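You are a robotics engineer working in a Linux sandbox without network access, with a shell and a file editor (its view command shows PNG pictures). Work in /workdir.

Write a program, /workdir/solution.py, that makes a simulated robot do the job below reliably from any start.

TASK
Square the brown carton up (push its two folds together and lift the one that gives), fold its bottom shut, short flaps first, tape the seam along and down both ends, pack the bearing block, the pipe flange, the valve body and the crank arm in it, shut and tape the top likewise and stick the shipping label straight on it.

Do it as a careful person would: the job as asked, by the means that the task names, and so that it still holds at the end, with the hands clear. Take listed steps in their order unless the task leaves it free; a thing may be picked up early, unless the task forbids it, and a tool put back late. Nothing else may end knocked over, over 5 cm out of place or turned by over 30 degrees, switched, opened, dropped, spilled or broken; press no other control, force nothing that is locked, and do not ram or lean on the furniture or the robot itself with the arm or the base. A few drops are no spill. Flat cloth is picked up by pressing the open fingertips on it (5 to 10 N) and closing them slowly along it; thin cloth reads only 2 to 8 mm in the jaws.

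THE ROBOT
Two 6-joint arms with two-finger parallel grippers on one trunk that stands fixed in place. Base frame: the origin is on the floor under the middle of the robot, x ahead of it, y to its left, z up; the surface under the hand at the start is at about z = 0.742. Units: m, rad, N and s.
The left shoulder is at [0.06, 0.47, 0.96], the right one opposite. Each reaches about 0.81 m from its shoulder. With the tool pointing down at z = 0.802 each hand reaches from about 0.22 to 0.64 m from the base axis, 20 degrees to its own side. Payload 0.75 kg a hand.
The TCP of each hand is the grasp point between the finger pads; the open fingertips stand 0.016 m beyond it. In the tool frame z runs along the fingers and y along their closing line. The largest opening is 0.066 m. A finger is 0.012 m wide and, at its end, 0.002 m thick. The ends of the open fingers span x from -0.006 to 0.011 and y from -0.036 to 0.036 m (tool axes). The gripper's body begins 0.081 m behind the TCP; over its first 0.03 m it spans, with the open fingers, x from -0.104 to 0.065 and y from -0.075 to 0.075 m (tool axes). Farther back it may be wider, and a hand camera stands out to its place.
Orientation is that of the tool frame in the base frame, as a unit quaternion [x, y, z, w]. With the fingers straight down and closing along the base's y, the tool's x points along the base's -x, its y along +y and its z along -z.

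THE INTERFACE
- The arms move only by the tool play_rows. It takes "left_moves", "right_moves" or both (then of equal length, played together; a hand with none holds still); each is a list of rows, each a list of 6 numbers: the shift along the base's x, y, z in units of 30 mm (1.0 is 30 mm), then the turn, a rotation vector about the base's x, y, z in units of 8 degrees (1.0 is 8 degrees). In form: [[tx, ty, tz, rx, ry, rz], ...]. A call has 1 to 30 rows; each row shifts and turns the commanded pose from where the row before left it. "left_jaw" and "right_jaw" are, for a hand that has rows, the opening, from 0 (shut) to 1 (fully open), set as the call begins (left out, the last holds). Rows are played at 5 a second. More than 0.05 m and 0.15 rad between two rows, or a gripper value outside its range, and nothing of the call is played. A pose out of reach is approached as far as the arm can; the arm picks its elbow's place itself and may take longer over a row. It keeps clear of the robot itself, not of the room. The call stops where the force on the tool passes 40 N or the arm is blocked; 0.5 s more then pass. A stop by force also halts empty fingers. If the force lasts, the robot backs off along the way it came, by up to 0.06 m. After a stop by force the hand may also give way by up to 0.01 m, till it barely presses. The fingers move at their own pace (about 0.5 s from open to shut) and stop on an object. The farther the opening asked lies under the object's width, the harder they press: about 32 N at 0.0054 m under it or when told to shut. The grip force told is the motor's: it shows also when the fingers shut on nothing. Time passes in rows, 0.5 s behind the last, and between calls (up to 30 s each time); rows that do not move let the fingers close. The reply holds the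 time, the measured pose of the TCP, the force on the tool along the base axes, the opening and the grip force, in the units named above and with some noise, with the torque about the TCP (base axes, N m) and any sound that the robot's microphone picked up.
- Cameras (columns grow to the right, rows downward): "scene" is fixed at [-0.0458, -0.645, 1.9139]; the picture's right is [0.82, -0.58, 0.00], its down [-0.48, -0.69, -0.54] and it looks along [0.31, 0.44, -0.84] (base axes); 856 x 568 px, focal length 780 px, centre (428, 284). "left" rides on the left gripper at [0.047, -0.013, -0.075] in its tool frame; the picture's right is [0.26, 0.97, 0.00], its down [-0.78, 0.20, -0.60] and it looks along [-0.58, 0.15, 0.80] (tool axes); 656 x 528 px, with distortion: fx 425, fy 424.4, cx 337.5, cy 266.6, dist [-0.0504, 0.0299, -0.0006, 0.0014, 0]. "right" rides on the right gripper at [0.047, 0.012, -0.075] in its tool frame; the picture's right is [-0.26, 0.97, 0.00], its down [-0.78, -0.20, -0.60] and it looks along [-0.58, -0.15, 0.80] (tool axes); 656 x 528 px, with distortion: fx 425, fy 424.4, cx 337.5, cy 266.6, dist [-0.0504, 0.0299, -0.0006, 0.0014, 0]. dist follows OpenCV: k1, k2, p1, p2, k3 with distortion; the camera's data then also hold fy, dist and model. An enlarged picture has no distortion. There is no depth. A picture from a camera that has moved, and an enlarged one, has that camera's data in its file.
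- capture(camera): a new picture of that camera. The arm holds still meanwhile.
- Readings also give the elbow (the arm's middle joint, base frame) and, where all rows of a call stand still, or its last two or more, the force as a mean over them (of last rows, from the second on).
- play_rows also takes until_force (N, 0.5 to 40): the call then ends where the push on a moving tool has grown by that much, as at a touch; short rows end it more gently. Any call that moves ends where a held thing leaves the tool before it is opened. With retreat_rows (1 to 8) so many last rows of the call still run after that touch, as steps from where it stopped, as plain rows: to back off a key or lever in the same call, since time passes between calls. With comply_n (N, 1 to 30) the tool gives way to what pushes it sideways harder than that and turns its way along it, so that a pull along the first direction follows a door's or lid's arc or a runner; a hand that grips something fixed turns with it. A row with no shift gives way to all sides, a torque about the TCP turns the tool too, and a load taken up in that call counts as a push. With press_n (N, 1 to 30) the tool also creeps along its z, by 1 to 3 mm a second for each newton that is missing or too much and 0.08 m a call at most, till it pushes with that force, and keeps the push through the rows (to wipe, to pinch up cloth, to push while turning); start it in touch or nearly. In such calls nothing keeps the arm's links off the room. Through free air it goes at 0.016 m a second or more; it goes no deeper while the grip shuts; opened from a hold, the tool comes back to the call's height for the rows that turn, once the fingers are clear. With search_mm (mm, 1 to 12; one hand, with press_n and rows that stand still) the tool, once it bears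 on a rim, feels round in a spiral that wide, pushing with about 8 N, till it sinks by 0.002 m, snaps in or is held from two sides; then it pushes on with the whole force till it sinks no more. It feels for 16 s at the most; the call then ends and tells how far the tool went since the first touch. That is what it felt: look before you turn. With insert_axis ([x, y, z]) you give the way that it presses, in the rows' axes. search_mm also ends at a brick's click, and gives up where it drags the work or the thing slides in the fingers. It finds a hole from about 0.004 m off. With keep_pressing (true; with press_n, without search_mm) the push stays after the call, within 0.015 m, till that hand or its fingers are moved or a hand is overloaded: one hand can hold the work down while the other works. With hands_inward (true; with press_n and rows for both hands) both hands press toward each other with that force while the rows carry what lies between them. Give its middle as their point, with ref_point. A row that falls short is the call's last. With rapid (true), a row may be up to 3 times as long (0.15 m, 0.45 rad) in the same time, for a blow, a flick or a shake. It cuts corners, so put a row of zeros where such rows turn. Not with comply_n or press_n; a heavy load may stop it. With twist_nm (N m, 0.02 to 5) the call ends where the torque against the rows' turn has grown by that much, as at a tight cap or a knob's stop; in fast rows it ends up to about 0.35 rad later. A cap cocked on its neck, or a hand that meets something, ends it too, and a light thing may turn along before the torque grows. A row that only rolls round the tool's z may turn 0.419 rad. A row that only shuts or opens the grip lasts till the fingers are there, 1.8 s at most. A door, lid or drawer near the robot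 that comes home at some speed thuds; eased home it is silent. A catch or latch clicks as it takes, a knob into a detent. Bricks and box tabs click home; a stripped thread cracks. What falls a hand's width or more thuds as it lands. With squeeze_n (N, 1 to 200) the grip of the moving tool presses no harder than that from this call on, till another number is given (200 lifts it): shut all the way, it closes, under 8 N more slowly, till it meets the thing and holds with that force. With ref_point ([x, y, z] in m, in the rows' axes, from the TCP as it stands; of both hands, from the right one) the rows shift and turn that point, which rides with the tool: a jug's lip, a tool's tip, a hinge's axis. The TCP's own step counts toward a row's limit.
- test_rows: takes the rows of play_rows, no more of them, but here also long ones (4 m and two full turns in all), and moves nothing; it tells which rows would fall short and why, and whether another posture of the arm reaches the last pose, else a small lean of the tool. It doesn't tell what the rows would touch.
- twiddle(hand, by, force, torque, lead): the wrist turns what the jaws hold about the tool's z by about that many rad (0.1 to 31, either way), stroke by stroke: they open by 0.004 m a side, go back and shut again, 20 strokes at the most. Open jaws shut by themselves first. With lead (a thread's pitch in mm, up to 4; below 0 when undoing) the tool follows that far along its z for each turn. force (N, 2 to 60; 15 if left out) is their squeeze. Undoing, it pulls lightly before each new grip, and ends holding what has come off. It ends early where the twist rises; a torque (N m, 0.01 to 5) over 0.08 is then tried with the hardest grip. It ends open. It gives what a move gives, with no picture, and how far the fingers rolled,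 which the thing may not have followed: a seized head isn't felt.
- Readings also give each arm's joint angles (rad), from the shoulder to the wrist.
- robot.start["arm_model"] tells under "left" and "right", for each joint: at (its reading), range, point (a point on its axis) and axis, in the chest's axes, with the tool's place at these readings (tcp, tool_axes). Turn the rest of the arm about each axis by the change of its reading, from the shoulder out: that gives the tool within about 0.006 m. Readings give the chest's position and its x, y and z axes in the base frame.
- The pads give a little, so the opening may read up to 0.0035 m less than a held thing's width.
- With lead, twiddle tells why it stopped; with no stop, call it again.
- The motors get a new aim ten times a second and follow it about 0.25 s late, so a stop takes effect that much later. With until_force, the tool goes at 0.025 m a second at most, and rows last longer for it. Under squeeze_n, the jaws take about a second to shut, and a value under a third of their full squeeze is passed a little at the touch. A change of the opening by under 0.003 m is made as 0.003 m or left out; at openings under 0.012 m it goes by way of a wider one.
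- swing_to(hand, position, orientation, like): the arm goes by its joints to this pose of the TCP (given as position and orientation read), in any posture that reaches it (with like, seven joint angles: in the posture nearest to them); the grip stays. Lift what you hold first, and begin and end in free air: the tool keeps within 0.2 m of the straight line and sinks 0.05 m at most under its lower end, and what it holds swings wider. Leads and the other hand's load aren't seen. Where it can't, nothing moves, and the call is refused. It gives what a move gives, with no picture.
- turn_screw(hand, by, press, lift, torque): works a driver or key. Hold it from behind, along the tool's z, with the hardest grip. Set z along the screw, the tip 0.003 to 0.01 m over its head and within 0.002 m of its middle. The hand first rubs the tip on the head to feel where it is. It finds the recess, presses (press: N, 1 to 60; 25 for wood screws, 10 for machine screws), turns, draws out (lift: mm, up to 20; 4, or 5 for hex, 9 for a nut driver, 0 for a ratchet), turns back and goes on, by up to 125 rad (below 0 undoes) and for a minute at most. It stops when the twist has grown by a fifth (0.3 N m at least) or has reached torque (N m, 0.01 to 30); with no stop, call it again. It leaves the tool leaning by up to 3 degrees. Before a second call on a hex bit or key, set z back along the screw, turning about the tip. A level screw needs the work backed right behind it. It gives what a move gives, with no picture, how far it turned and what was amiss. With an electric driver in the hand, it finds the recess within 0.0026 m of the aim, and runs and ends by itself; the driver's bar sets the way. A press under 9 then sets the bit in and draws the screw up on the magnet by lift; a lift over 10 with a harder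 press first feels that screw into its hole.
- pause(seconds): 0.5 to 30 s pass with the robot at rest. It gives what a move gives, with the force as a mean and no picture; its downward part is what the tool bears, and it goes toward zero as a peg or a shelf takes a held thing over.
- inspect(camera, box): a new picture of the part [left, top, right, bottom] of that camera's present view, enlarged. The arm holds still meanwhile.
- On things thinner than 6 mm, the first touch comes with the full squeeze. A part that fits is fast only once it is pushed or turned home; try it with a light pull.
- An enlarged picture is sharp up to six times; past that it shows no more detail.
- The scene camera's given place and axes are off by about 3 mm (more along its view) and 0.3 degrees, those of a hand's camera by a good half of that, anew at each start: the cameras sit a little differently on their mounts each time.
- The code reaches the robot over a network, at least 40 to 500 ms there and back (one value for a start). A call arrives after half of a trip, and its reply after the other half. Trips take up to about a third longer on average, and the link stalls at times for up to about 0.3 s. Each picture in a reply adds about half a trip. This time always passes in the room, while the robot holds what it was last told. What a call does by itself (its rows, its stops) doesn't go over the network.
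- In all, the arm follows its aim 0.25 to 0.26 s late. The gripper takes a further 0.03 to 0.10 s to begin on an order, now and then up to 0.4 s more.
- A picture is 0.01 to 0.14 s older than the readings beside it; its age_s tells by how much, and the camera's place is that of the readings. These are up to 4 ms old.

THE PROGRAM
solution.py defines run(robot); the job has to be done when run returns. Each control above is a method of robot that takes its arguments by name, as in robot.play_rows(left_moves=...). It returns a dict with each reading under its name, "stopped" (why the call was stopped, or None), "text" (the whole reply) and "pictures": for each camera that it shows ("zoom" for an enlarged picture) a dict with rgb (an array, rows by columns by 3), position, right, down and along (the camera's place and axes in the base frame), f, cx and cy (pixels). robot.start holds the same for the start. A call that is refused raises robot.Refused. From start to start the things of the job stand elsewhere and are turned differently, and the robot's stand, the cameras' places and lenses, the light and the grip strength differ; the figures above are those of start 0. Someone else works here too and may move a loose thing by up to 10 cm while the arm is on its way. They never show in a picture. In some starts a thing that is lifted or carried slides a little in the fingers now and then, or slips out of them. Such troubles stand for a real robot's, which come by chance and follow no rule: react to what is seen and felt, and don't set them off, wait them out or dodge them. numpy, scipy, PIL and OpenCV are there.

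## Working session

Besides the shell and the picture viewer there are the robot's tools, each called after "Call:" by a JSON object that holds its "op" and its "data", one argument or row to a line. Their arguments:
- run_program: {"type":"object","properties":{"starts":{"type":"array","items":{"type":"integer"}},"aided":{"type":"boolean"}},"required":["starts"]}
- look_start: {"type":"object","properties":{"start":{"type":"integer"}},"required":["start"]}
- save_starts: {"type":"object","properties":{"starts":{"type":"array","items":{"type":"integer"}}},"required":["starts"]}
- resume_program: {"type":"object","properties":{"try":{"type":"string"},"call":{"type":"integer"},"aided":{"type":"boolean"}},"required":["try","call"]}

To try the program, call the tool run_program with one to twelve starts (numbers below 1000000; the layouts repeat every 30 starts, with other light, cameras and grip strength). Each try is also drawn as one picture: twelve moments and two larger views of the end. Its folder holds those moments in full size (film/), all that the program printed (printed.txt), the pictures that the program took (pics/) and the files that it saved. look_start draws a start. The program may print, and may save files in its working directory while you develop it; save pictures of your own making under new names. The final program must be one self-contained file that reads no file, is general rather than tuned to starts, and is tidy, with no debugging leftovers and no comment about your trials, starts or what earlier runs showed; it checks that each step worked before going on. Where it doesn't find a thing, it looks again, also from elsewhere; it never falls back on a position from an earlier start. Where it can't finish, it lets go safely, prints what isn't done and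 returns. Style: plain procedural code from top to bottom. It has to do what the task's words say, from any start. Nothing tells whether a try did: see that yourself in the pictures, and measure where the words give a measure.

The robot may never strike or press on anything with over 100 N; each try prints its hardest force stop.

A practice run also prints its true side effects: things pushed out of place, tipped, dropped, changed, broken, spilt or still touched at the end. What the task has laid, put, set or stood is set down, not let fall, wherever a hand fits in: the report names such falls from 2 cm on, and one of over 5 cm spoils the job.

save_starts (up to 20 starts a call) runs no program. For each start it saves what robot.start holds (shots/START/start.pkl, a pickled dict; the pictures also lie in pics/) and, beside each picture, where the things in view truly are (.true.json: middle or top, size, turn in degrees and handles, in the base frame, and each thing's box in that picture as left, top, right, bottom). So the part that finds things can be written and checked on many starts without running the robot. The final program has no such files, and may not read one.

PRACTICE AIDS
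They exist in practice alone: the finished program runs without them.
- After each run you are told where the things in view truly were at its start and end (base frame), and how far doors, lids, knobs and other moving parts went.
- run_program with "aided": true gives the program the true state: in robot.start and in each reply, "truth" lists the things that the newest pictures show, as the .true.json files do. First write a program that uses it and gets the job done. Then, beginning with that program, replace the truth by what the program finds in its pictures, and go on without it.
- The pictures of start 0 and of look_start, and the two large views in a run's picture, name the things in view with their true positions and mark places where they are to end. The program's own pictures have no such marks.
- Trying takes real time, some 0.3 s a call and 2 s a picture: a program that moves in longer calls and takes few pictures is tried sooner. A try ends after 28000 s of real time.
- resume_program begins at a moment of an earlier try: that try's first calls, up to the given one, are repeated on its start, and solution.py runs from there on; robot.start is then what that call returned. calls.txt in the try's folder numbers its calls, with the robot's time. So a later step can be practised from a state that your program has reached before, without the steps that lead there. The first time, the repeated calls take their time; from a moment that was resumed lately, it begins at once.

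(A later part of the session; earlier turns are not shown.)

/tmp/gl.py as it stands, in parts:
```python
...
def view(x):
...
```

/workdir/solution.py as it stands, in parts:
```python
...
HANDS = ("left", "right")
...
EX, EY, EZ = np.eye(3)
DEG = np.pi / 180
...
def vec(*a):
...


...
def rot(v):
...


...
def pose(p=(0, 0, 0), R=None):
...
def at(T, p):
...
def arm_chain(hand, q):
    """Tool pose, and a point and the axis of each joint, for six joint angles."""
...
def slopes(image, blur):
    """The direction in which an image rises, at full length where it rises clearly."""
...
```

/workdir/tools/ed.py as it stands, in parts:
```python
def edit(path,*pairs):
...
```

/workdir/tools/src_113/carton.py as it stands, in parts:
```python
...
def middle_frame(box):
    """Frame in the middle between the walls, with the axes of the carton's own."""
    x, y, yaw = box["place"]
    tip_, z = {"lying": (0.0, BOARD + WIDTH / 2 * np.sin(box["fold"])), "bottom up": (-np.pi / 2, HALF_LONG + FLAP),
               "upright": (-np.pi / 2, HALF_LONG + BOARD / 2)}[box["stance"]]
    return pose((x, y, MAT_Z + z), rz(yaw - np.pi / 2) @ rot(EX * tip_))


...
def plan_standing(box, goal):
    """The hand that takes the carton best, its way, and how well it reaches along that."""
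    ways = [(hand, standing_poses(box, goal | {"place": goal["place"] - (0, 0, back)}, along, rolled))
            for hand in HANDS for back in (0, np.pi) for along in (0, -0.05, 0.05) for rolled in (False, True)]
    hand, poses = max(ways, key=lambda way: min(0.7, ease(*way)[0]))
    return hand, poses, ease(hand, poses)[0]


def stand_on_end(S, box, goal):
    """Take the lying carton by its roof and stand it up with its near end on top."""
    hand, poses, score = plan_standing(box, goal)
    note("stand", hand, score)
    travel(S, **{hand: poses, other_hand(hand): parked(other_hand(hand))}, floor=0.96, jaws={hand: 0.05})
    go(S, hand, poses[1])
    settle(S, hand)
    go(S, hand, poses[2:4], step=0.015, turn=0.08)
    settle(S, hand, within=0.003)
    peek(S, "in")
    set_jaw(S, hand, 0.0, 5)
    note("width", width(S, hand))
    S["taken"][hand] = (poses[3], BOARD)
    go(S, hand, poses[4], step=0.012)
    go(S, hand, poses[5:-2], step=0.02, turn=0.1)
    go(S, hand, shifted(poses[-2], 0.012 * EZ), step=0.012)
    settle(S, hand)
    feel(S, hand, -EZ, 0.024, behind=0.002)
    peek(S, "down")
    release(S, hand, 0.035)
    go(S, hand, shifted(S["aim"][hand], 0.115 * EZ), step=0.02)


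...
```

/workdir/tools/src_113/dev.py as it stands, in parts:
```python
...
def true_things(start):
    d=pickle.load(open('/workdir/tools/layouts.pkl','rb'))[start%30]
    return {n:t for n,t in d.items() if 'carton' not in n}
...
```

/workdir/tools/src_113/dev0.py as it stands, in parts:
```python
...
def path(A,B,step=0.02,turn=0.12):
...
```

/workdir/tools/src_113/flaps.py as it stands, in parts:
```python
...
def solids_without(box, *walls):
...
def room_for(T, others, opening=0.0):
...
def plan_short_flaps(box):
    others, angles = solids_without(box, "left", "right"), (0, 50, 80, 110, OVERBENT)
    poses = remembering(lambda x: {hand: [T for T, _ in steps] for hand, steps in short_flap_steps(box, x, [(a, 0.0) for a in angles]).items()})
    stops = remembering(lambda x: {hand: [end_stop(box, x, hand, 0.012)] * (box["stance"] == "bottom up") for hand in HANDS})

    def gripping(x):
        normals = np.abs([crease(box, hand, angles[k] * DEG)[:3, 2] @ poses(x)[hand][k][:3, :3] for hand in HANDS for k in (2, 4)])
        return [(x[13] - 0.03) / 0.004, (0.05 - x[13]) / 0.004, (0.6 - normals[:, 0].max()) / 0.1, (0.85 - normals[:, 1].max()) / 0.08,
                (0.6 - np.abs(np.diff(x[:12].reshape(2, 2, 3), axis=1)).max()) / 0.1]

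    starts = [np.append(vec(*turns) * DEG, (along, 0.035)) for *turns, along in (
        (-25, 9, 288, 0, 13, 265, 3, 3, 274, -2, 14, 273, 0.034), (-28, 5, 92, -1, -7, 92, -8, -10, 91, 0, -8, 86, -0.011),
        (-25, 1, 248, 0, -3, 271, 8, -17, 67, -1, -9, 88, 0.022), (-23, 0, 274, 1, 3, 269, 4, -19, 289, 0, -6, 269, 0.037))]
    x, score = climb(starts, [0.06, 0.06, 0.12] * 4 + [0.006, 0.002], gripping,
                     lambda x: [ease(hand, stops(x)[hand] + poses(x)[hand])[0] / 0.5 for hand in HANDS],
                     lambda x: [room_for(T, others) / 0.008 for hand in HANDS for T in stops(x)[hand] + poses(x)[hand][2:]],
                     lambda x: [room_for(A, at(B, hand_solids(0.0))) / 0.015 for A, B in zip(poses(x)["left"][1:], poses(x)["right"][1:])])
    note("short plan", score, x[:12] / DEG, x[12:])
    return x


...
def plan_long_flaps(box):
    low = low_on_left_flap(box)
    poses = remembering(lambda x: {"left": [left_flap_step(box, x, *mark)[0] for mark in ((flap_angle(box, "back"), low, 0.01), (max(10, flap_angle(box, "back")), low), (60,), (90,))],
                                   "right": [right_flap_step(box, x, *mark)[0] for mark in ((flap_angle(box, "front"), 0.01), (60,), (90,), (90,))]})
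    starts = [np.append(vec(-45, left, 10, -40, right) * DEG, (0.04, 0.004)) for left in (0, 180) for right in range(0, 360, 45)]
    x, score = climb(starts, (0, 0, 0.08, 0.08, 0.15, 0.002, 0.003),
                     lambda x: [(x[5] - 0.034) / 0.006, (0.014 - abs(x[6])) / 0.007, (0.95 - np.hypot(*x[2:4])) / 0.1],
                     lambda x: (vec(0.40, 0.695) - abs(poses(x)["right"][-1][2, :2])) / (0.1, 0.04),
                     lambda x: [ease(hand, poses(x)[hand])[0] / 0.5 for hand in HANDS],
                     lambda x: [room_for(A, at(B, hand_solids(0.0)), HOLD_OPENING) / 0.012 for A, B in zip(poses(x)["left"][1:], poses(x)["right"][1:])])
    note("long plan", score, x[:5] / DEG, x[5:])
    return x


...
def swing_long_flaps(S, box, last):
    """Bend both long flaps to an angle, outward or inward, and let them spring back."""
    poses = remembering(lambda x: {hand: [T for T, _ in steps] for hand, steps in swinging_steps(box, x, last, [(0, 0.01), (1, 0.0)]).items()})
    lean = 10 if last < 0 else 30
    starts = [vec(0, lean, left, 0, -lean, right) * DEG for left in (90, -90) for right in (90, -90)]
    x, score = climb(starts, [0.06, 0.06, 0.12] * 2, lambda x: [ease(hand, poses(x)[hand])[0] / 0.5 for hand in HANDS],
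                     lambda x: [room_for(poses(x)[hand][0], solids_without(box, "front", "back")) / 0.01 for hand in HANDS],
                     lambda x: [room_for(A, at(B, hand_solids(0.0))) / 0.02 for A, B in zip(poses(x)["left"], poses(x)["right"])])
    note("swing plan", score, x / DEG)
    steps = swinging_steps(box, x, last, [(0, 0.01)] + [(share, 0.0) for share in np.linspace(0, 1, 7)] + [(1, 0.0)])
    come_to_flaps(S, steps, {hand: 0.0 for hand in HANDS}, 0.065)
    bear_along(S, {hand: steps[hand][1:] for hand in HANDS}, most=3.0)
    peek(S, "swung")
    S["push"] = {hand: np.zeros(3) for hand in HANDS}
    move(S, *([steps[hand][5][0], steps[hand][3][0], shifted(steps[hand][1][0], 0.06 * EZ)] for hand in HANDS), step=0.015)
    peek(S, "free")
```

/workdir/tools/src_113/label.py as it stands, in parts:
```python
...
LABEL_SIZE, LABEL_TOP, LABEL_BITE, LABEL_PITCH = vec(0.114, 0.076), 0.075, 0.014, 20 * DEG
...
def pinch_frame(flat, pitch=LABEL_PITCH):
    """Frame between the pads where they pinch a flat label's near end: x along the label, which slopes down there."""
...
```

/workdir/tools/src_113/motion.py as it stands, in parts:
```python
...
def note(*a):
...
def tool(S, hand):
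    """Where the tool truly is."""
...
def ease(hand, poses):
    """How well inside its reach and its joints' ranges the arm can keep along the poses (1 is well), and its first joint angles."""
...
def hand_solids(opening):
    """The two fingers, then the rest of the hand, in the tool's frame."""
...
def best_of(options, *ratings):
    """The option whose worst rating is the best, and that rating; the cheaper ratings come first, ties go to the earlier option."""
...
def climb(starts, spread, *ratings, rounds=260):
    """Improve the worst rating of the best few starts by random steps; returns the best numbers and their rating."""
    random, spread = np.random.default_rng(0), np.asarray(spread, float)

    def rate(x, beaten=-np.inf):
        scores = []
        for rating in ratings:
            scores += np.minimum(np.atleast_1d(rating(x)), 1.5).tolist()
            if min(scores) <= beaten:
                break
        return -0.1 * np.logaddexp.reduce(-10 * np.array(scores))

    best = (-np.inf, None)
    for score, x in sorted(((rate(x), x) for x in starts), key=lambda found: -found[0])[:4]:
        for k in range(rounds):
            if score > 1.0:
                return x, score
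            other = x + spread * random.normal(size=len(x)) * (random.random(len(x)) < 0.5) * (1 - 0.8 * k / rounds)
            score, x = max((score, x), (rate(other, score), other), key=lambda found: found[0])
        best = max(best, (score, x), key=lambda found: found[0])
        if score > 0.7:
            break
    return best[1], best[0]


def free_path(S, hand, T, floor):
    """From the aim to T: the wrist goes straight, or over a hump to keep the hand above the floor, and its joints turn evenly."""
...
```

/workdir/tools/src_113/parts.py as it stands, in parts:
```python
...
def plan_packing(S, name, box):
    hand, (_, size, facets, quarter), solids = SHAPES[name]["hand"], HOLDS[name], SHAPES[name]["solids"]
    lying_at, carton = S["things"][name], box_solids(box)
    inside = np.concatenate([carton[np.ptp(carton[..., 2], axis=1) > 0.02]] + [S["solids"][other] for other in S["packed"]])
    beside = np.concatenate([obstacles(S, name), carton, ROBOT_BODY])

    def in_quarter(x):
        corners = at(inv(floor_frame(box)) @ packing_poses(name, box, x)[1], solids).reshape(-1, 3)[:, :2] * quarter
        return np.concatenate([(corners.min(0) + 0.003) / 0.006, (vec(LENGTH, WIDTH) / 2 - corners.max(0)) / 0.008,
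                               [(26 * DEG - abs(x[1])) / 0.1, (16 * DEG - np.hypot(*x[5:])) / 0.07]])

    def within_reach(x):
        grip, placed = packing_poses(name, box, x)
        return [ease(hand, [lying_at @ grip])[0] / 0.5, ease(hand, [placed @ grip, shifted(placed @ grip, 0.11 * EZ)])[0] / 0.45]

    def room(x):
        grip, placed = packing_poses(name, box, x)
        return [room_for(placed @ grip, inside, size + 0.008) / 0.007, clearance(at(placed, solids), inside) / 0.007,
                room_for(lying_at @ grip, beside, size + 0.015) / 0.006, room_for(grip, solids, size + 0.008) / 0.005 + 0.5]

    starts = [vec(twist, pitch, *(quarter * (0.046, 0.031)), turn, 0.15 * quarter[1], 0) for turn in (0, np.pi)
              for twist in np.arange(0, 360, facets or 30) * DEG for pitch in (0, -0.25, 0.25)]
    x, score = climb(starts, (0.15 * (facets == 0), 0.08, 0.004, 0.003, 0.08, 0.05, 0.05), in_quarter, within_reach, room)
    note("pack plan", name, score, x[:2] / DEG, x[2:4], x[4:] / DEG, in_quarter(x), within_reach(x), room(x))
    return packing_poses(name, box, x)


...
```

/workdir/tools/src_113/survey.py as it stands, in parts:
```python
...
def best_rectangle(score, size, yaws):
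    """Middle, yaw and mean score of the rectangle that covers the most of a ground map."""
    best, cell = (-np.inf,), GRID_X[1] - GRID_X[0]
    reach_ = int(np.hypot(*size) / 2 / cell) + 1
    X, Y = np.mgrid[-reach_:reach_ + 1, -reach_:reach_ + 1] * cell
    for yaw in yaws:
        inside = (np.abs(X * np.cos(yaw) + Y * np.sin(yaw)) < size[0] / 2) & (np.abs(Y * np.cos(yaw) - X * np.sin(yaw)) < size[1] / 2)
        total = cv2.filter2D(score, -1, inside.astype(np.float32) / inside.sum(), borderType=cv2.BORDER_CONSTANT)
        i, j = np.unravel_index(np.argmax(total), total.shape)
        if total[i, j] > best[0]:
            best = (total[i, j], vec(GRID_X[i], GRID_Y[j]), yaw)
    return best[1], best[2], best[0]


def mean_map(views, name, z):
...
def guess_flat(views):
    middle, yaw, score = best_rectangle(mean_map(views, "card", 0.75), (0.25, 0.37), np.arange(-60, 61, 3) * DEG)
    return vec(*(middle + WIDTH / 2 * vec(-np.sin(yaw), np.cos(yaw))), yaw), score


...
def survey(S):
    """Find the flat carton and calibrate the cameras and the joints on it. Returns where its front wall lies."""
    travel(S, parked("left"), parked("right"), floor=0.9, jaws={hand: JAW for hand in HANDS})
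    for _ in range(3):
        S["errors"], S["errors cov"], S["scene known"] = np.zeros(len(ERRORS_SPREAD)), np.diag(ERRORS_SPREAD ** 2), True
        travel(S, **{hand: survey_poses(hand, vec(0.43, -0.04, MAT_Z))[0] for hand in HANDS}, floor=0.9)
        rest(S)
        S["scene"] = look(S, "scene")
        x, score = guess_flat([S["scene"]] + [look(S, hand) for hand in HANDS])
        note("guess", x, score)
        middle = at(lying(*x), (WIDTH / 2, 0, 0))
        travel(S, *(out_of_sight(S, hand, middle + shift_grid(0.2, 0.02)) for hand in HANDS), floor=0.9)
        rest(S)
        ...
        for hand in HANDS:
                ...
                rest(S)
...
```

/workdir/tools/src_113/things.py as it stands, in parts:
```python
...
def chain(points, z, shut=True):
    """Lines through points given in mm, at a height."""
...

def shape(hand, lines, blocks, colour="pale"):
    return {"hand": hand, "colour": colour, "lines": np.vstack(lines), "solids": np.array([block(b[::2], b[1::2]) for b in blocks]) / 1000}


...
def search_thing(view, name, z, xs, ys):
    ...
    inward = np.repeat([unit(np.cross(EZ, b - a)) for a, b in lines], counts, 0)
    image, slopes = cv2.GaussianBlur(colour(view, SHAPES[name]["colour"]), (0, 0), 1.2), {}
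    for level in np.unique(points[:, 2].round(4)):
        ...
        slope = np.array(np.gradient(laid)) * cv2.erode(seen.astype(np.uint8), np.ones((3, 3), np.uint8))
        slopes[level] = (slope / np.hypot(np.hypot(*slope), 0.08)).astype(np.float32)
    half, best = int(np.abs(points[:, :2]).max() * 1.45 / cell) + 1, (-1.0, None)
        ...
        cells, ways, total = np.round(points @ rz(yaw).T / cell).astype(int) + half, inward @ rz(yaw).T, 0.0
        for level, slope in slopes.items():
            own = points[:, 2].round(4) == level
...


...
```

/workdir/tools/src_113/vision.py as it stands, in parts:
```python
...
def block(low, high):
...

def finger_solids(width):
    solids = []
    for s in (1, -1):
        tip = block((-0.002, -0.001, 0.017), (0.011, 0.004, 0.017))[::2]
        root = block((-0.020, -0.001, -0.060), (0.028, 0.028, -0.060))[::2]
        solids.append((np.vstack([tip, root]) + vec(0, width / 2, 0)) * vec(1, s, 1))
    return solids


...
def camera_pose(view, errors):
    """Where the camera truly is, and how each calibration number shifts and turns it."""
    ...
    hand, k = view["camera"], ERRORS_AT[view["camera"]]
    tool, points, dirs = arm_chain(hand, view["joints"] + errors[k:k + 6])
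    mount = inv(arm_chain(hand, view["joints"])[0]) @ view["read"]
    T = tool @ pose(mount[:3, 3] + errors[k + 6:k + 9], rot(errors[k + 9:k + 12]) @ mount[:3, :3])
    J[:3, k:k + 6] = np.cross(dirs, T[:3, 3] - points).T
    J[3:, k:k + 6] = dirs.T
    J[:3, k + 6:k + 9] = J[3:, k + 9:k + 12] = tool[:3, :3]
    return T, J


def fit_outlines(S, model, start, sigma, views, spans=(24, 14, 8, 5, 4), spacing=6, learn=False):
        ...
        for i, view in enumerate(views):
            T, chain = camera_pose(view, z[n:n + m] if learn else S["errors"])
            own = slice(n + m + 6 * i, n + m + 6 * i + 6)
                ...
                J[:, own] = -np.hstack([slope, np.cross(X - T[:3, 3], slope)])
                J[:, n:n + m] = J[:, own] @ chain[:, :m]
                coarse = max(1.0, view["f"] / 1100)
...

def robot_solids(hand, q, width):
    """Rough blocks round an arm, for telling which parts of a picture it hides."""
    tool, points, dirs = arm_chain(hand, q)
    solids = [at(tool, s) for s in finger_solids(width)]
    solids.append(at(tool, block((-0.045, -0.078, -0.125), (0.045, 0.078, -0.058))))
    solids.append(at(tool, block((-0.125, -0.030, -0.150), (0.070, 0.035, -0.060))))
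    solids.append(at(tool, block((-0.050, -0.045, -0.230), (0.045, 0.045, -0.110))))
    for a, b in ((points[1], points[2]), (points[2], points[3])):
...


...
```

```bash
cd /workdir && cat src/seam.py src/label.py src/square.py
```

```text
from gun import *

# ---------------------------------------------------------------- looking at the tape


def seam_points(box, along, across):
    """Points on the tape's way: along the top from its middle, and on down the end walls."""
    u, v = np.meshgrid(along, across, indexing="ij")
    return at(seam_frame(box), np.stack([np.clip(u, -END, END) - v * np.tan(box["fold"] - np.pi / 2), v, np.minimum(END - abs(u), 0.0)], -1))


def end_view(S, box, end):
    """A picture of the far (-1) or the near (1) end wall and of the top beside it."""
    hand, frame = HANDS[end < 0], seam_frame(box)
    target, things = at(frame, (end * END, 0, -0.015)), np.concatenate([obstacles(S, *S["packed"]), box_solids(box), ROBOT_BODY])
    viewing = remembering(lambda x: viewing_pose(hand, target, x[3], leaning(*x[:3])))

    def facing(x):
        sight = unit(at(viewing(x), HAND_CAMERA) - target) @ frame[:3, :3]
        return [(end * sight[0] - 0.3) / 0.3, (sight[2] - 0.3) / 0.25, (0.34 - x[3]) / 0.06]

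    starts = [vec(25 * DEG, towards * DEG, closing * DEG, 0.25) for towards in range(0, 360, 45) for closing in range(0, 360, 45)]
    x, score = climb(starts, (0.1, 0.2, 0.2, 0.02), facing, lambda x: ease(hand, [viewing(x)])[0] / 0.4, lambda x: room_for(viewing(x), things, JAW) / 0.04, rounds=150)
    note("end view", end, score, x[:3] / DEG, x[3], facing(x))
    travel(S, **{hand: viewing(x), other_hand(hand): parked(other_hand(hand))}, floor=frame[2, 3] + 0.06, jaws={hand: JAW})
    rest(S)
    return look(S, hand)


def tape_shown(box, views):
    """For each two centimetres of the tape's way, from the far end on: 1 where a view shows tape, 0 where the views show bare board, else nan."""
    along = np.concatenate([-END - vec(0.052, 0.032, 0.012), np.linspace(-0.104, 0.104, 12), END + vec(0.012, 0.032, 0.052)])
    points = seam_points(box, (along[:, None] + vec(-0.004, 0, 0.004)).ravel(), vec(-0.05, -0.043, -0.036, -0.012, -0.007, 0.007, 0.012, 0.036, 0.043, 0.05))
    normals = np.where(abs(along[:, None]) > END, np.sign(along[:, None]) * EX, EZ) @ seam_frame(box)[:3, :3].T
    contrast = np.full(len(along), np.nan)
    for view in views:
        uv, sight = project(view, points), view["T"][:3, 3] - points[1::3, 4]
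        clear = sample(cv2.copyMakeBorder(view["hidden"].astype(np.float32), 2, 2, 2, 2, cv2.BORDER_CONSTANT, value=1), uv + 2).reshape(len(along), -1).max(1) < 0.5
        clear &= np.sum(sight * normals, 1) > 0.2 * np.linalg.norm(sight, axis=1)
        tint = sample(view["red"] - view["blue"], uv).reshape(len(along), 3, -1)
        one, band, other = (np.median(part, (1, 2)) for part in np.split(tint, (3, 7), axis=2))
        contrast = np.fmax(contrast, np.where(clear, band - np.maximum(one, other), np.nan))
    note("tape", np.round(contrast, 2))
    return np.where(np.isnan(contrast), np.nan, contrast > 0.18)
from seam import *

# ---------------------------------------------------------------- the label

LABEL_SIZE, LABEL_TOP, LABEL_BITE, LABEL_PITCH = vec(0.114, 0.076), 0.075, 0.014, 20 * DEG
LABEL_FREE = LABEL_SIZE[0] - LABEL_BITE


def pinch_frame(flat, pitch=LABEL_PITCH):
    """Frame between the pads where they pinch a flat label's near end: x along the label, which slopes down there."""
    return flat @ pose((LABEL_BITE - LABEL_SIZE[0] / 2, 0, 0), ry(pitch))


def label_goal(box):
    """The label lies along the seam on the carton's left half."""
    return seam_frame(box) @ pose((0, -0.034, 0), rz(np.pi))


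def hanging_label(bend):
    """The outline of the label in the frame of its pinch, as its own weight bends it."""
    angles = bend * (1 - np.linspace(0.9, 0.1, 5) ** 3)
    spine = np.vstack([-LABEL_BITE * EX, np.zeros(3), np.cumsum(np.column_stack([np.cos(angles), 0 * angles, -np.sin(angles)]), 0) * LABEL_FREE / 5])
    corners = np.vstack([spine - LABEL_SIZE[1] / 2 * EY, spine[::-1] + LABEL_SIZE[1] / 2 * EY])
    return np.stack([corners, np.roll(corners, -1, 0)], 1)


def take_label(S, goal):
    """Pinch the end that stands out from the feeder and peel the label off. Returns the tool in the frame of the pinch."""
    flat = shifted(find_thing(S, "label", 0.28), LABEL_TOP * EZ)
    beside = np.concatenate([box_solids(S["box"]), ROBOT_BODY])
    grips = [tip_pose(np.zeros(3), rz(yaw * DEG) @ axes(EX, roll * EZ)) for yaw in (0, 10, 20, -10, 30) for roll in (1, -1)]
    (T, grip), score = best_of([(pinch_frame(flat, LABEL_PITCH + more * DEG) @ grip, grip) for more in (0, 8, 16, 24, 30) for grip in grips],
                               lambda way: ease("left", [way[0], pinch_frame(goal) @ way[1]])[0] / 0.6,
                               lambda way: min(room_for(way[0] @ pose(-back * EZ), beside, 0.036) for back in (0, 0.03)) / 0.006)
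    note("label grip", score, T[:3, 2], grip[:3, 1])
    back = -flat[:3, 0]
    travel(S, left=shifted(T @ pose(-0.04 * EZ), 0.05 * EZ), floor=0.86, jaws={"left": 0.036})
    go(S, "left", T @ pose(-0.03 * EZ))
    settle(S, "left")
    go(S, "left", T, step=0.008)
    settle(S, "left", within=0.0012)
    peek(S, "open")
    set_jaw(S, "left", 0.0, 5)
    S["taken"]["left"] = (T, 0.0)
    go(S, "left", [shifted(T, 0.01 * EZ + 0.003 * back), shifted(T, 0.04 * EZ + 0.005 * back)], step=0.006)
    go(S, "left", shifted(T, 0.14 * EZ), step=0.02)
    return grip


def fit_label(S, grip, goal):
    """Look at the hanging label with the other hand. Returns the tool in the frame of the pinch and the label's bend."""
    def model(x):
        return [("pale", at(tool(S, "left") @ inv(grip) @ pose(x[:3], rz(x[3])), hanging_label(x[4])))]

    target = at(tool(S, "left") @ inv(grip), 0.045 * EX)
    for swing in (0.0, 40 * DEG):
        travel(S, right=overhead("right", target, 0.28, swing), floor=goal[2, 3] + 0.16, jaws={"right": JAW})
        rest(S, 1.0)
        view = look(S, "right")
        fits = [fit_outlines(S, model, vec(0, 0, 0, yaw, 22 * DEG), (0.005, 0.005, 0.002, 0.15, 0.1), [view], (30, 20, 12, 8, 5, 4), 4) for yaw in (0, -0.25, 0.25)]
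        x, _, counts = max(fits, key=lambda fit: fit[2][0, 1])
        note("label fit", x[:3] * 1000, x[3:] / DEG, counts)
        show_fit([view], model(x))
        if counts[0, 1] > max(0.5 * counts[0, 0], 30):
            return inv(pose((*x[:2], 0), rz(x[3]))) @ grip, x[4]
    raise Trouble("the label isn't in the jaws")


def lay_label(S, goal, grip, bend):
    """The hanging end tacks first; the hand draws back as it sinks, so that the label lies down without a fold."""
    ahead, _, up = ry(LABEL_PITCH) @ hanging_label(bend)[6, 0]
    poses = [shifted(pinch_frame(goal) @ grip, height * EZ + (LABEL_FREE - ahead) * min(1.0, height / -up) ** 2 * goal[:3, 0])
             for height in (0.015 - up, *np.linspace(-up, 0.010, 7))]
    go(S, "left", poses[0], step=0.01)
    settle(S, "left", within=0.0012)
    go(S, "left", poses[1:], step=0.006)
    peek(S, "laid")


def let_go_of_label(S, goal):
    """The right fingertips hold the label down while the left ones draw out from under it."""
    poses = [goal @ tip_pose(np.zeros(3), leaning(tilt * DEG, towards * DEG, closing * DEG)) for tilt in (15, 25) for towards in (120, 150, 90) for closing in range(0, 360, 45)]
    T = best_of(poses, lambda T: ease("right", [T])[0] / 0.6, lambda T: room_for(T, at(S["aim"]["left"], hand_solids(0.02))) / 0.02)[0]
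    travel(S, right=shifted(T, 0.05 * EZ), floor=goal[2, 3] + 0.05, jaws={"right": 0.0})
    go(S, "right", shifted(T, 0.01 * EZ))
    settle(S, "right")
    S["push"]["right"] = -6 * EZ
    go(S, "right", [T] * 3, step=0.003)
    release(S, "left", 0.008)
    start = S["aim"]["left"]
    go(S, "left", shifted(start, -0.026 * goal[:3, 0]), step=0.004)
    S["push"]["right"] = np.zeros(3)
    move(S, [shifted(start, -0.04 * goal[:3, 0] + 0.02 * EZ), shifted(start, -0.05 * goal[:3, 0] + 0.12 * EZ)], shifted(T, 0.03 * EZ), step=0.015)
    travel(S, left=parked("left"), floor=0.95)


def press_label(S, goal):
    """Dab the label down all over with the two fingertips."""
    def spots(R):
        return [goal @ tip_pose(along * EX, R) for along in np.linspace(-0.05, 0.05, 8)]

    turns = [ry(tilt * DEG) @ axes(-EZ, sense * EY) for tilt in (0, -12, 12, -24) for sense in (1, -1)]
    hand, R = best_of([(hand, R) for R in turns for hand in ("right", "left")], lambda way: ease(way[0], [shifted(T, 0.012 * EZ) for T in spots(way[1])[::7]])[0] / 0.5)[0]
    note("dab", hand, R[:, 2])
    travel(S, **{hand: shifted(spots(R)[0], 0.04 * EZ), other_hand(hand): parked(other_hand(hand))}, floor=goal[2, 3] + 0.04)
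    for way, opening in ((1, 0.0), (-1, 0.028), (1, 0.056)):
        go(S, hand, shifted(spots(R)[::way][0], 0.012 * EZ), jaw=opening)
        settle(S, hand)
        for T in spots(R)[::way]:
            S["push"][hand] = np.zeros(3)
            go(S, hand, [shifted(S["aim"][hand], (T[2, 3] + 0.010 - S["aim"][hand][2, 3]) * EZ)] * 2 + [shifted(T, 0.010 * EZ), shifted(T, 0.004 * EZ)])
            S["push"][hand] = -7 * EZ
            go(S, hand, [T] * 2)
        S["push"][hand] = np.zeros(3)
        go(S, hand, shifted(T, 0.012 * EZ), step=0.004)
    go(S, hand, shifted(T, 0.06 * EZ), jaw=JAW)


def seen_label(S, goal):
    """How far the label on the carton lies from its goal: along, across and in turn; or None."""
    travel(S, right=overhead("right", goal[:3, 3], 0.26), left=parked("left"), floor=goal[2, 3] + 0.06, jaws={"right": JAW})
    rest(S)
    frame = spot(S, look(S, "right"), "label", goal[:3, 3], 0.08, goal[2, 3] - LABEL_TOP)
    if frame is None:
        return None
    return vec(*(inv(goal) @ frame)[:2, 3], wrap(2 * bearing_of((inv(goal) @ frame)[:3, 0])) / 2)


def fetch_label(S):
    grip = take_label(S, label_goal(S["box"]))
    goal = label_goal(find_carton(S, S["box"], hands=["right"]))
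    travel(S, left=shifted(pinch_frame(goal) @ grip, 0.10 * EZ + 0.02 * goal[:3, 0]), floor=goal[2, 3] + 0.08)
    settle(S, "left")
    lay_label(S, goal, *fit_label(S, grip, goal))
    let_go_of_label(S, goal)
    press_label(S, goal)


def stick_label(S):
    for _ in range(3):
        attempt(S, fetch_label)
        off = seen_label(S, label_goal(find_carton(S, S["box"])))
        note("label off", off)
        if off is not None:
            break
    if off is None or abs(off[2]) > 5 * DEG:
        raise Trouble("the label isn't straight on the carton")
from label import *

# ---------------------------------------------------------------- squaring up

FOLD_LIMIT = 135 * DEG
# Tilt, bearing of the fingers and bearing of their closing line, as the left hand turns out of the rising wall's way.
LEFT_TURNS = vec((25, 31, -14), (24, 45, 30), (19, 80, 65), (12, 90, 90)) * DEG


def wedge_point(grip):
    """The end of the outer finger's pad, with the jaws open: the wedge that takes a fold at its hinge line."""
    return vec(0.004, SIDE[grip["hand"]] * (-1 if grip["rolled"] else 1) * JAW / 2, 0.016)


def wedge(S, grip):
    return at(inv(grip["frame"]), at(tool(S, grip["hand"]), wedge_point(grip)))


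def wedge_pose(grip, u, z, tilt, towards, closing, out=0.0):
    R = grip["frame"][:3, :3] @ ry(-SIDE[grip["hand"]] * out) @ leaning(tilt, towards, closing + (0.0 if grip["rolled"] else np.pi))
    return pose(at(grip["frame"], (u, grip["v"], z)) - R @ wedge_point(grip), R)


def upper_fold(left, fold):
    """Where the fold that gives lies, for the other one at u = left."""
    return vec(left + LENGTH + WIDTH * np.cos(fold), BOARD + WIDTH * np.sin(fold))


def turn_poses(grip, u):
    return [wedge_pose(grip, u - back, 0.001, *turn) for turn, back in zip(LEFT_TURNS, (0, 0.002, 0.004, 0.004))]


def stop_pose(grip, u, z, fold):
    """The left hand as a stop at the lower fold, leaning away as far as the rising wall needs."""
    return wedge_pose(grip, u, z, *LEFT_TURNS[-1], max(0.0, fold - (42 if grip["rolled"] else 54) * DEG))


def lifting_pose(grip, u, z, fold=0.0):
    return wedge_pose(grip, u, z, 18 * DEG, np.pi, 0.0, max(0.0, fold - 60 * DEG) / 4)


def squaring_grips(frame):
    """Where along its fold each hand takes it, and the way round that suits its arm best."""
    grips = []
    for hand, v in (("left", np.clip(0.15 * frame[0, 0], -0.03, 0.03)), ("right", -0.03)):
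        ways = [{"hand": hand, "frame": frame, "v": v, "rolled": rolled} for rolled in (False, True)]
        for grip in ways:
            if hand == "left":
                grip["poses"] = turn_poses(grip, -0.117) + [stop_pose(grip, u, 0.01, a * DEG) for u, a in ((-0.09, 55), (-0.06, 70), (-0.03, 84))]
            else:
                grip["poses"] = [lifting_pose(grip, *upper_fold(u, a * DEG), a * DEG) for u, a in ((-0.11, 0), (-0.02, 84), (-0.02, 135))]
        grips.append(max(ways, key=lambda grip: ease(hand, grip["poses"])[0]))
    return grips


def squeeze_folds(S, low, high, fold, force, down=0.0):
    """Set both hands to push along the line between the two folds."""
    along = low["frame"][:3, :3] @ unit(np.insert(upper_fold(0, fold), 1, high["v"] - low["v"]))
    force = min(force, strongest_push(S, "right", along))
    S["push"] = {"left": min(0.7 * force, strongest_push(S, "left", along) * 0.8) * along * vec(1, 1, 0) - down * EZ, "right": -force * along}


def spare(S, low, high, fold):
    """By how much the wedges stand farther apart than the folds would at this angle."""
    span = np.linalg.norm(wedge(S, high) - wedge(S, low))
    return span - np.hypot(np.linalg.norm(upper_fold(0, fold) - (0, BOARD)), high["v"] - low["v"])


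def slide_onto_fold(S, high, start, end, level):
    """Bring the right wedge in level, putting its height right on the way."""
    S["push"]["right"] = np.zeros(3)
    go(S, "right", lifting_pose(high, start, level), step=0.008)
    for u in np.arange(start - 0.005, end, -0.005):
        go(S, "right", lifting_pose(high, u, level), step=0.005)
        note("glide", wedge(S, high) * 1000, level * 1000)
        S["bias"]["right"][2] += np.clip(0.55 * (level - wedge(S, high)[2]), -0.003, 0.003)


def break_open(S, low, high, mat):
    """Push the flat carton's folds together at their hinge lines and lift the right one. Returns whether it gave."""
    for height in (0.0092, 0.0078, 0.0106, 0.0092):
        stop = wedge(S, low)[0]
        slide_onto_fold(S, high, min(stop + 0.412, 0.292), stop + 0.366, mat + height)
        u, _, z = wedge(S, high)
        squeeze_folds(S, low, high, FLAT_FOLD, 18.0, 9.0)
        move(S, turn_poses(low, stop)[0], [lifting_pose(high, u, z)] * 3)
        before = spare(S, low, high, FLAT_FOLD)
        move(S, turn_poses(low, stop)[0], lifting_pose(high, u - 0.002, z + 0.028), step=0.004)
        shrunk = before - spare(S, low, high, FLAT_FOLD)
        note("lifted", height, S["push"]["right"], wedge(S, low) * 1000, wedge(S, high) * 1000, before * 1000, shrunk * 1000)
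        peek(S, "lifted")
        if abs(before) < 0.008 and 0.001 < shrunk < 0.005:
            return True
        squeeze_folds(S, low, high, FLAT_FOLD, 3.0, 9.0)
        move(S, turn_poses(low, stop)[0], lifting_pose(high, u, z), step=0.005)
        if abs(before) > 0.008 or shrunk > 0.005:
            break
    return False


def raise_walls(S, low, high, fold):
    """Go on pushing the folds together till the walls stand upright, shoving the carton clear of the left side's things."""
    stop = wedge(S, low)[0]
    over = wedge(S, high)[2] - upper_fold(0, fold)[1]

    def lifted(angle, shift=0.0):
        return lifting_pose(high, *upper_fold(stop + 0.005 + shift, angle) + (0, over), angle)

    before = spare(S, low, high, fold)
    squeeze_folds(S, low, high, 38 * DEG, 6.0, 4.0)
    move(S, stop_pose(low, stop, 0.001, 0.0), [lifted(a) for a in np.linspace(fold, 38 * DEG, 4)[1:]], step=0.006)
    note("38", wedge(S, low) * 1000, wedge(S, high) * 1000, before, spare(S, low, high, 38 * DEG))
    peek(S, "38")
    if abs(spare(S, low, high, 38 * DEG) - before) > 0.009:
        squeeze_folds(S, low, high, fold, 3.0, 4.0)
        move(S, stop_pose(low, stop, 0.001, 0.0), lifted(fold), step=0.008)
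        return False
    squeeze_folds(S, low, high, 84 * DEG, 4.0)
    steps = [(a * DEG, 0.095 * (a - 38) / 46) for a in np.linspace(38, 84, 7)[1:]]
    move(S, [stop_pose(low, stop + shift, 0.007, a) for a, shift in steps], [lifted(a, shift) for a, shift in steps], step=0.008)
    note("84", wedge(S, low) * 1000, wedge(S, high) * 1000)
    peek(S, "84")
    return True


def overbend(S, low, high):
    """The right wedge alone takes the creases as far as they go, since they spring back, and lets them return."""
    turn, corner, left = high["frame"][:3, :3], wedge(S, high), wedge(S, low)[0] + 0.008
    fold = np.arccos(np.clip((corner[0] - left - LENGTH) / WIDTH, -1, 1))
    over = corner[2] - upper_fold(left, fold)[1]

    def sweep(start, end, press, drive):
        radial = turn @ vec(np.cos(end), 0, np.sin(end))
        S["push"]["right"] = -press * radial + drive * np.cross(radial, turn[:, 1])
        go(S, "right", [lifting_pose(high, *upper_fold(left, a) + (0, over), a) for a in np.linspace(start, end, 5)[1:]], step=0.008)
        note("sweep", end / DEG, wedge(S, high) * 1000, S["reply"]["right_contact_force"])

    sweep(fold, 90 * DEG, 12.0, 1.5)
    S["push"]["left"] = np.zeros(3)
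    go(S, "left", [shifted(S["aim"]["left"], k * turn @ vec(-0.04, 0, 0.07)) for k in (1, 3)])
    peek(S, "off")
    sweep(90 * DEG, 102 * DEG, 8.0, 1.5)
    sweep(102 * DEG, 116 * DEG, 1.0, 1.5)
    peek(S, "116")
    sweep(116 * DEG, FOLD_LIMIT, 0.0, 3.0)
    peek(S, "135")
    rest(S, 30)
    peek(S, "135")
    sweep(FOLD_LIMIT, 95 * DEG, 0.0, 0.0)
    go(S, "right", [shifted(S["aim"]["right"], turn @ vec(0.06, 0, up)) for up in (0.002, 0.06)], step=0.012)
    peek(S, "free")


def push_square(S, T, fold):
    """One go at squaring the carton that lies at T with its walls at this angle."""
    low, high = squaring_grips(T @ pose((0, 0, -BOARD)))
    flat = fold < 8 * DEG
    left, corner = turn_poses(low, -LENGTH / 2 - 0.007)[0 if flat else -1], upper_fold(-LENGTH / 2, fold)
    right, up = lifting_pose(high, corner[0] + 0.032, 0.0 if flat else corner[1]), 0.10 * EZ
    travel(S, [shifted(left, up)] + low["poses"][0 if flat else 3:], [shifted(right, up)] + high["poses"], jaws={"left": JAW, "right": JAW})
    move(S, [shifted(left, 0.02 * EZ), shifted(left, 0.01 * EZ)], [shifted(right, 0.02 * EZ), shifted(right, 0.01 * EZ)], step=0.02)
    settle(S, "left")
    S["push"]["left"] = -9 * EZ
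    go(S, "left", left, step=0.004)
    if flat:
        feel(S, "right", -EZ, 0.024)
        note("mat", wedge(S, high) * 1000)
        if not break_open(S, low, high, wedge(S, high)[2]):
            return
        fold = 12.5 * DEG
        squeeze_folds(S, low, high, fold, 10.0, 6.0)
        move(S, turn_poses(low, wedge(S, low)[0])[1:], S["aim"]["right"], turn=0.1)
        peek(S, "spun")
    else:
        slide_onto_fold(S, high, corner[0] + 0.032, wedge(S, low)[0] + corner[0] + LENGTH / 2, corner[1] - 0.002)
    if raise_walls(S, low, high, fold):
        overbend(S, low, high)


def lying_box(x, fold, shift=0.0):
    """The lying carton whose front wall has this place, shifted along its length."""
    return carton_state("lying", *at(lying(*x), (shift + WIDTH / 2 * np.cos(fold), 0, 0))[:2], x[2], fold)


def front_place(box):
    return vec(*front_frame(box)[:2, 3], box["place"][2])


def squaring_ratings(S, x):
    """How well the flat carton lies there for squaring: on the mat, within both arms' reach and with room for the hands."""
    low, high = squaring_grips(lying(*x) @ pose((0, 0, -BOARD)))
    things, stop = obstacles(S), at(lying(*x), (-LENGTH / 2 - 0.007, low["v"], 0))
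    return [ease("left", low["poses"])[0] / 0.55, ease("right", high["poses"])[0] / 0.7,
            *(MAT_SIZE / 2 - abs(stop[:2] - S["mat"])) / 0.012, (0.075 - abs(x[0] - S["mat"][0])) / 0.04,
            min(room_for(T, things, JAW) for T in (low["poses"][0], low["poses"][2], stop_pose(low, -0.117, 0.001, 0.0))) / 0.014,
            room_for(lifting_pose(high, 0.285, 0.0), things, JAW) / 0.010, clearance(flat_model(x)[0][1], things) / 0.012]


def drag_flat(S, start, goal):
    """Press on the flat carton with both hands and slide it over the mat."""
    frames, steps = [blend(lying(*start), lying(*goal), s) for s in np.linspace(0, 1, 6)], {}
    for hand, u, z in (("left", -0.05, 0.005), ("right", 0.105, 0.008)):
        grips = [tip_pose(vec(u, 0, z), leaning(20 * DEG, (1 - SIDE[hand]) * np.pi / 2 + SIDE[hand] * aside * DEG, closing * DEG))
                 for aside in (30, 60, 0) for closing in (90, -90, 60, -120, 120, -60)]
        grip = best_of(grips, lambda grip: (SIDE[hand] * (0.0275 - at(grip, HAND_HULL)[:, 0])).min() / 0.01,
                       lambda grip: ease(hand, [F @ grip for F in frames[::5]])[0] / 0.5, lambda grip: min(room_over_bench(S, F @ grip) for F in frames[::5]) / 0.015)[0]
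        pull = 1.2 * unit(at(frames[-1] @ grip, TIP) - at(frames[0] @ grip, TIP))
        steps[hand] = [(shifted(frames[0] @ grip, 0.015 * EZ), np.zeros(3))] + [(F @ grip, (k > 0) * pull - 5 * EZ) for k, F in enumerate(frames)] + [(frames[-1] @ grip, -2 * EZ)]
    come_to_flaps(S, steps, {hand: 0.0 for hand in HANDS}, 0.08)
    bear_along(S, {hand: steps[hand][1:] for hand in HANDS}, most=2.5)
    withdraw(S, *HANDS)


def square_up(S):
    """Square the carton, after sliding it to where the hands have room, till its walls stay near upright."""
    box, drags = S["box"], 0
    for _ in range(9):
        x, flat = front_place(box), box["fold"] < 8 * DEG
        note("ratings", np.round(squaring_ratings(S, x), 2))
        if flat and drags < 3 and min(squaring_ratings(S, x)) < 0.65:
            starts = [x] + [vec(ahead, aside, yaw * DEG) for ahead in S["mat"][0] + vec(-0.02, 0.02) for aside in (-0.03, 0.0, 0.03) for yaw in (-5, 5, 15)]
            goal, score = climb(starts, (0.012, 0.012, 0.05), lambda place: squaring_ratings(S, place), rounds=70)
            note("drag", goal, score, np.round(squaring_ratings(S, goal), 2))
            if min(squaring_ratings(S, goal)) > min(squaring_ratings(S, x)) + 0.2:
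                attempt(S, drag_flat, x, goal)
                box, drags = find_carton(S, lying_box(goal, FLAT_FOLD), box, fold_spread=0.01), drags + 1
                peek(S, "dragged")
                continue
        if attempt(S, push_square, lying(*x), FLAT_FOLD if flat else box["fold"]):
            withdraw(S, *HANDS)
        box = find_carton(S, *(lying_box(x, fold * DEG, shift) for fold, shift in ((86, 0.095), (2, 0), (18, 0), (35, 0.04), (60, 0.08))), fold_spread=0.25)
        peek(S, "squared")
        if box["fold"] > 76 * DEG:
            return
    raise Trouble("the carton doesn't stay square")
```

```bash
cd /workdir && cat tools/ed.py && cat > /tmp/e.py <<'EOF'
import sys; sys.path.insert(0,'/workdir/tools')
from ed import *
edit('motion.py',
 ('''returns the best numbers and their rating."""''','''returns the best numbers."""'''),
 ('''            if score > 1.0:
                return x, score
''','''            if score > 1.0:
                note("climbed", score)
                return x
'''),
 ('''    return best[1], best[0]


def free_path''','''    note("climbed", best[0])
    return best[1]


def free_path'''))
edit('flaps.py',
 ('''    x, score = climb(starts, [0.06, 0.06, 0.12] * 4 + [0.006, 0.002], gripping,
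                     lambda x: [ease(hand, stops(x)[hand] + poses(x)[hand])[0] / 0.5 for hand in HANDS],
                     lambda x: [room_for(T, others) / 0.008 for hand in HANDS for T in stops(x)[hand] + poses(x)[hand][2:]],
                     lambda x: [room_for(A''','''    x = climb(starts, [0.06, 0.06, 0.12] * 4 + [0.006, 0.002], gripping,
              lambda x: [ease(hand, stops(x)[hand] + poses(x)[hand])[0] / 0.5 for hand in HANDS],
              lambda x: [room_for(T, others) / 0.008 for hand in HANDS for T in stops(x)[hand] + poses(x)[hand][2:]],
              lambda x: [room_for(A'''),
 ('note("short plan", score, ','note("short plan", '),
 ('''    x, score = climb(starts, (0, 0, 0.08, 0.08, 0.15, 0.002, 0.003),
                     lambda x: [(x[5]''','''    x = climb(starts, (0, 0, 0.08, 0.08, 0.15, 0.002, 0.003),
              lambda x: [(x[5]'''),
 ('''                     lambda x: (vec(0.40, 0.695)''','''              lambda x: (vec(0.40, 0.695)'''),
 ('''                     lambda x: [ease(hand, poses(x)[hand])[0] / 0.5 for hand in HANDS],
                     lambda x: [room_for(A, at(B, hand_solids(0.0)), HOLD''','''              lambda x: [ease(hand, poses(x)[hand])[0] / 0.5 for hand in HANDS],
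              lambda x: [room_for(A, at(B, hand_solids(0.0)), HOLD'''),
 ('note("long plan", score, ','note("long plan", '),
 ('''    x, score = climb(starts, [0.06, 0.06, 0.12] * 2, lambda x: [ease(hand, poses(x)[hand])[0] / 0.5 for hand in HANDS],
                     lambda x: [room_for(poses(x)[hand][0], solids_without(box, "front", "back")) / 0.01 for hand in HANDS],
                     lambda x''','''    x = climb(starts, [0.06, 0.06, 0.12] * 2, lambda x: [ease(hand, poses(x)[hand])[0] / 0.5 for hand in HANDS],
              lambda x: [room_for(poses(x)[hand][0], solids_without(box, "front", "back")) / 0.01 for hand in HANDS],
              lambda x'''),
 ('note("swing plan", score, ','note("swing plan", '))
edit('parts.py',('x, score = climb(','x = climb('),('note("pack plan", name, score, ','note("pack plan", name, '))
edit('seam.py',('x, score = climb(','x = climb('),('note("end view", end, score, ','note("end view", end, '))
edit('square.py',('goal, score = climb(','goal = climb('),('note("drag", goal, score, ','note("drag", goal, '))
edit('label.py',('''    (T, grip), score = best_of([(pinch_frame(flat, LABEL_PITCH + more * DEG) @ grip, grip) for more in (0, 8, 16, 24, 30) for grip in grips],
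                               lambda way: ease("left", [way[0], pinch_frame(goal) @ way[1]])[0] / 0.6,
                               lambda way: min(room_for(way[0] @ pose(-back * EZ), beside, 0.036) for back in (0, 0.03)) / 0.006)
    note("label grip", score, ''','''    T, grip = best_of([(pinch_frame(flat, LABEL_PITCH + more * DEG) @ grip, grip) for more in (0, 8, 16, 24, 30) for grip in grips],
                      lambda way: ease("left", [way[0], pinch_frame(goal) @ way[1]])[0] / 0.6,
                      lambda way: min(room_for(way[0] @ pose(-back * EZ), beside, 0.036) for back in (0, 0.03)) / 0.006)[0]
    note("label grip", '''))
edit('survey.py',
 ('''    middle, yaw, score = best_rectangle(mean_map(views, "card", 0.75)''','''    middle, yaw = best_rectangle(mean_map(views, "card", 0.75)'''),
 ('''np.cos(yaw))), yaw), score''','''np.cos(yaw))), yaw)'''),
 ('''    """Middle, yaw and mean score of the rectangle''','''    """Middle and yaw of the rectangle'''),
 ('return best[1], best[2], best[0]','return best[1:]'),
 ('x, score = guess_flat(','x = guess_flat('),('note("guess", x, score)','note("guess", x)'),
 ('''    reach_ = int(np.hypot(*size) / 2 / cell) + 1
    X, Y = np.mgrid[-reach_:reach_ + 1, -reach_:reach_ + 1] * cell''','''    half = int(np.hypot(*size) / 2 / cell) + 1
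    X, Y = np.mgrid[-half:half + 1, -half:half + 1] * cell'''))
edit('carton.py',
 ('''    """The hand that takes the carton best, its way, and how well it reaches along that."""''','''    """The hand that takes the carton best, and its way."""'''),
 ('''    hand, poses = max(ways, key=lambda way: min(0.7, ease(*way)[0]))
    return hand, poses, ease(hand, poses)[0]''','''    return max(ways, key=lambda way: min(0.7, ease(*way)[0]))'''),
 ('''    hand, poses, score = plan_standing(box, goal)
    note("stand", hand, score)''','''    hand, poses = plan_standing(box, goal)
    note("stand", hand, ease(hand, poses)[0])'''),
 ('''    tip_, z = {"lying"''','''    pitch, z = {"lying"'''),('rot(EX * tip_))','rot(EX * pitch))'))
edit('vision.py',
 ('def finger_solids(width):','def finger_solids(opening):'),
 ('        tip = block((-0.002, -0.001, 0.017)','        end = block((-0.002, -0.001, 0.017)'),
 ('np.vstack([tip, root]) + vec(0, width / 2, 0)','np.vstack([end, root]) + vec(0, opening / 2, 0)'),
 ('''    tool, points, dirs = arm_chain(hand, view["joints"] + errors[k:k + 6])''','''    true, points, dirs = arm_chain(hand, view["joints"] + errors[k:k + 6])'''),
 ('    T = tool @ pose(mount','    T = true @ pose(mount'),('= tool[:3, :3]\n','= true[:3, :3]\n'),
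 ('T, chain = camera_pose(','T, leverage = camera_pose('),('J[:, own] @ chain[:, :m]','J[:, own] @ leverage[:, :m]'),
 ('def robot_solids(hand, q, width):','def robot_solids(hand, q, opening):'),
 ('''    tool, points, dirs = arm_chain(hand, q)
    solids = [at(tool, s) for s in finger_solids(width)]
    solids.append(at(tool, block((-0.045, -0.078, -0.125), (0.045, 0.078, -0.058))))
    solids.append(at(tool, block((-0.125, -0.030, -0.150), (0.070, 0.035, -0.060))))
    solids.append(at(tool, block((-0.050, -0.045, -0.230), (0.045, 0.045, -0.110))))''','''    T, points, dirs = arm_chain(hand, q)
    solids = [at(T, s) for s in finger_solids(opening)]
    solids.append(at(T, block((-0.045, -0.078, -0.125), (0.045, 0.078, -0.058))))
    solids.append(at(T, block((-0.125, -0.030, -0.150), (0.070, 0.035, -0.060))))
    solids.append(at(T, block((-0.050, -0.045, -0.230), (0.045, 0.045, -0.110))))'''))
edit('things.py',
 ('def shape(hand, lines, blocks, colour="pale"):','def shape(hand, lines, blocks, tint="pale"):'),('"colour": colour, "lines"','"colour": tint, "lines"'),
 ('image, slopes = cv2','image, rises = cv2'),('        slopes[level] = ','        rises[level] = '),('in slopes.items()','in rises.items()'))
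EOF
python3 /tmp/e.py && grep -n "best_rectangle\|guess_flat\|plan_standing\|climb(" src/*.py | cut -c1-150; python3 tools/build.py; pip list 2>/dev/null | grep -i -E "black|yapf|pep8|flake|lint|ruff"; awk 'length>140' solution.py | wc -l;  awk 'length>160' solution.py | wc -l
```

```text
def edit(path,*pairs):
    path='/workdir/src/'+path
    s=open(path).read()
    for a,b in pairs:
        assert s.count(a)==1,(path,s.count(a),a)
        s=s.replace(a,b)
    open(path,'w').write(s)
def between(path,start,end,new):
    """replace from start up to (not including) end; end None = to the end of file"""
    path='/workdir/src/'+path
    s=open(path).read(); assert s.count(start)==1,(path,s.count(start),start)
    i=s.index(start); j=s.index(end,i+1) if end else len(s)
    open(path,'w').write(s[:i]+new+s[j:])
src/carton.py:118:def plan_standing(box, goal):
src/carton.py:127:    hand, poses = plan_standing(box, goal)
src/flaps.py:104:    x = climb(starts, [0.06, 0.06, 0.12] * 4 + [0.006, 0.002], gripping,
src/flaps.py:171:    x = climb(starts, (0, 0, 0.08, 0.08, 0.15, 0.002, 0.003),
src/flaps.py:224:    x = climb(starts, [0.06, 0.06, 0.12] * 2, lambda x: [ease(hand, poses(x)[hand])[0] / 0.5 for hand in HANDS],
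src/motion.py:233:def climb(starts, spread, *ratings, rounds=260):
src/parts.py:46:    x = climb(starts, (0.15 * (facets == 0), 0.08, 0.004, 0.003, 0.08, 0.05, 0.05), in_quarter, within_reach, room)
src/seam.py:23:    x = climb(starts, (0.1, 0.2, 0.2, 0.02), facing, lambda x: ease(hand, [viewing(x)])[0] / 0.4, lambda x: room_for(viewing(x), things
src/square.py:222:            goal = climb(starts, (0.012, 0.012, 0.05), lambda place: squaring_ratings(S, place), rounds=70)
src/survey.py:20:def best_rectangle(score, size, yaws):
src/survey.py:46:def guess_flat(views):
src/survey.py:47:    middle, yaw = best_rectangle(mean_map(views, "card", 0.75), (0.25, 0.37), np.arange(-60, 61, 3) * DEG)
src/survey.py:87:        x = guess_flat([S["scene"]] + [look(S, hand) for hand in HANDS])
src/survey.py:104:    S["mat"] = best_rectangle(mean_map(views, "not bench", MAT_Z), MAT_SIZE, [0.0])[0]
unused: [] twice: []
2637 lines, longest 184
53
13
```

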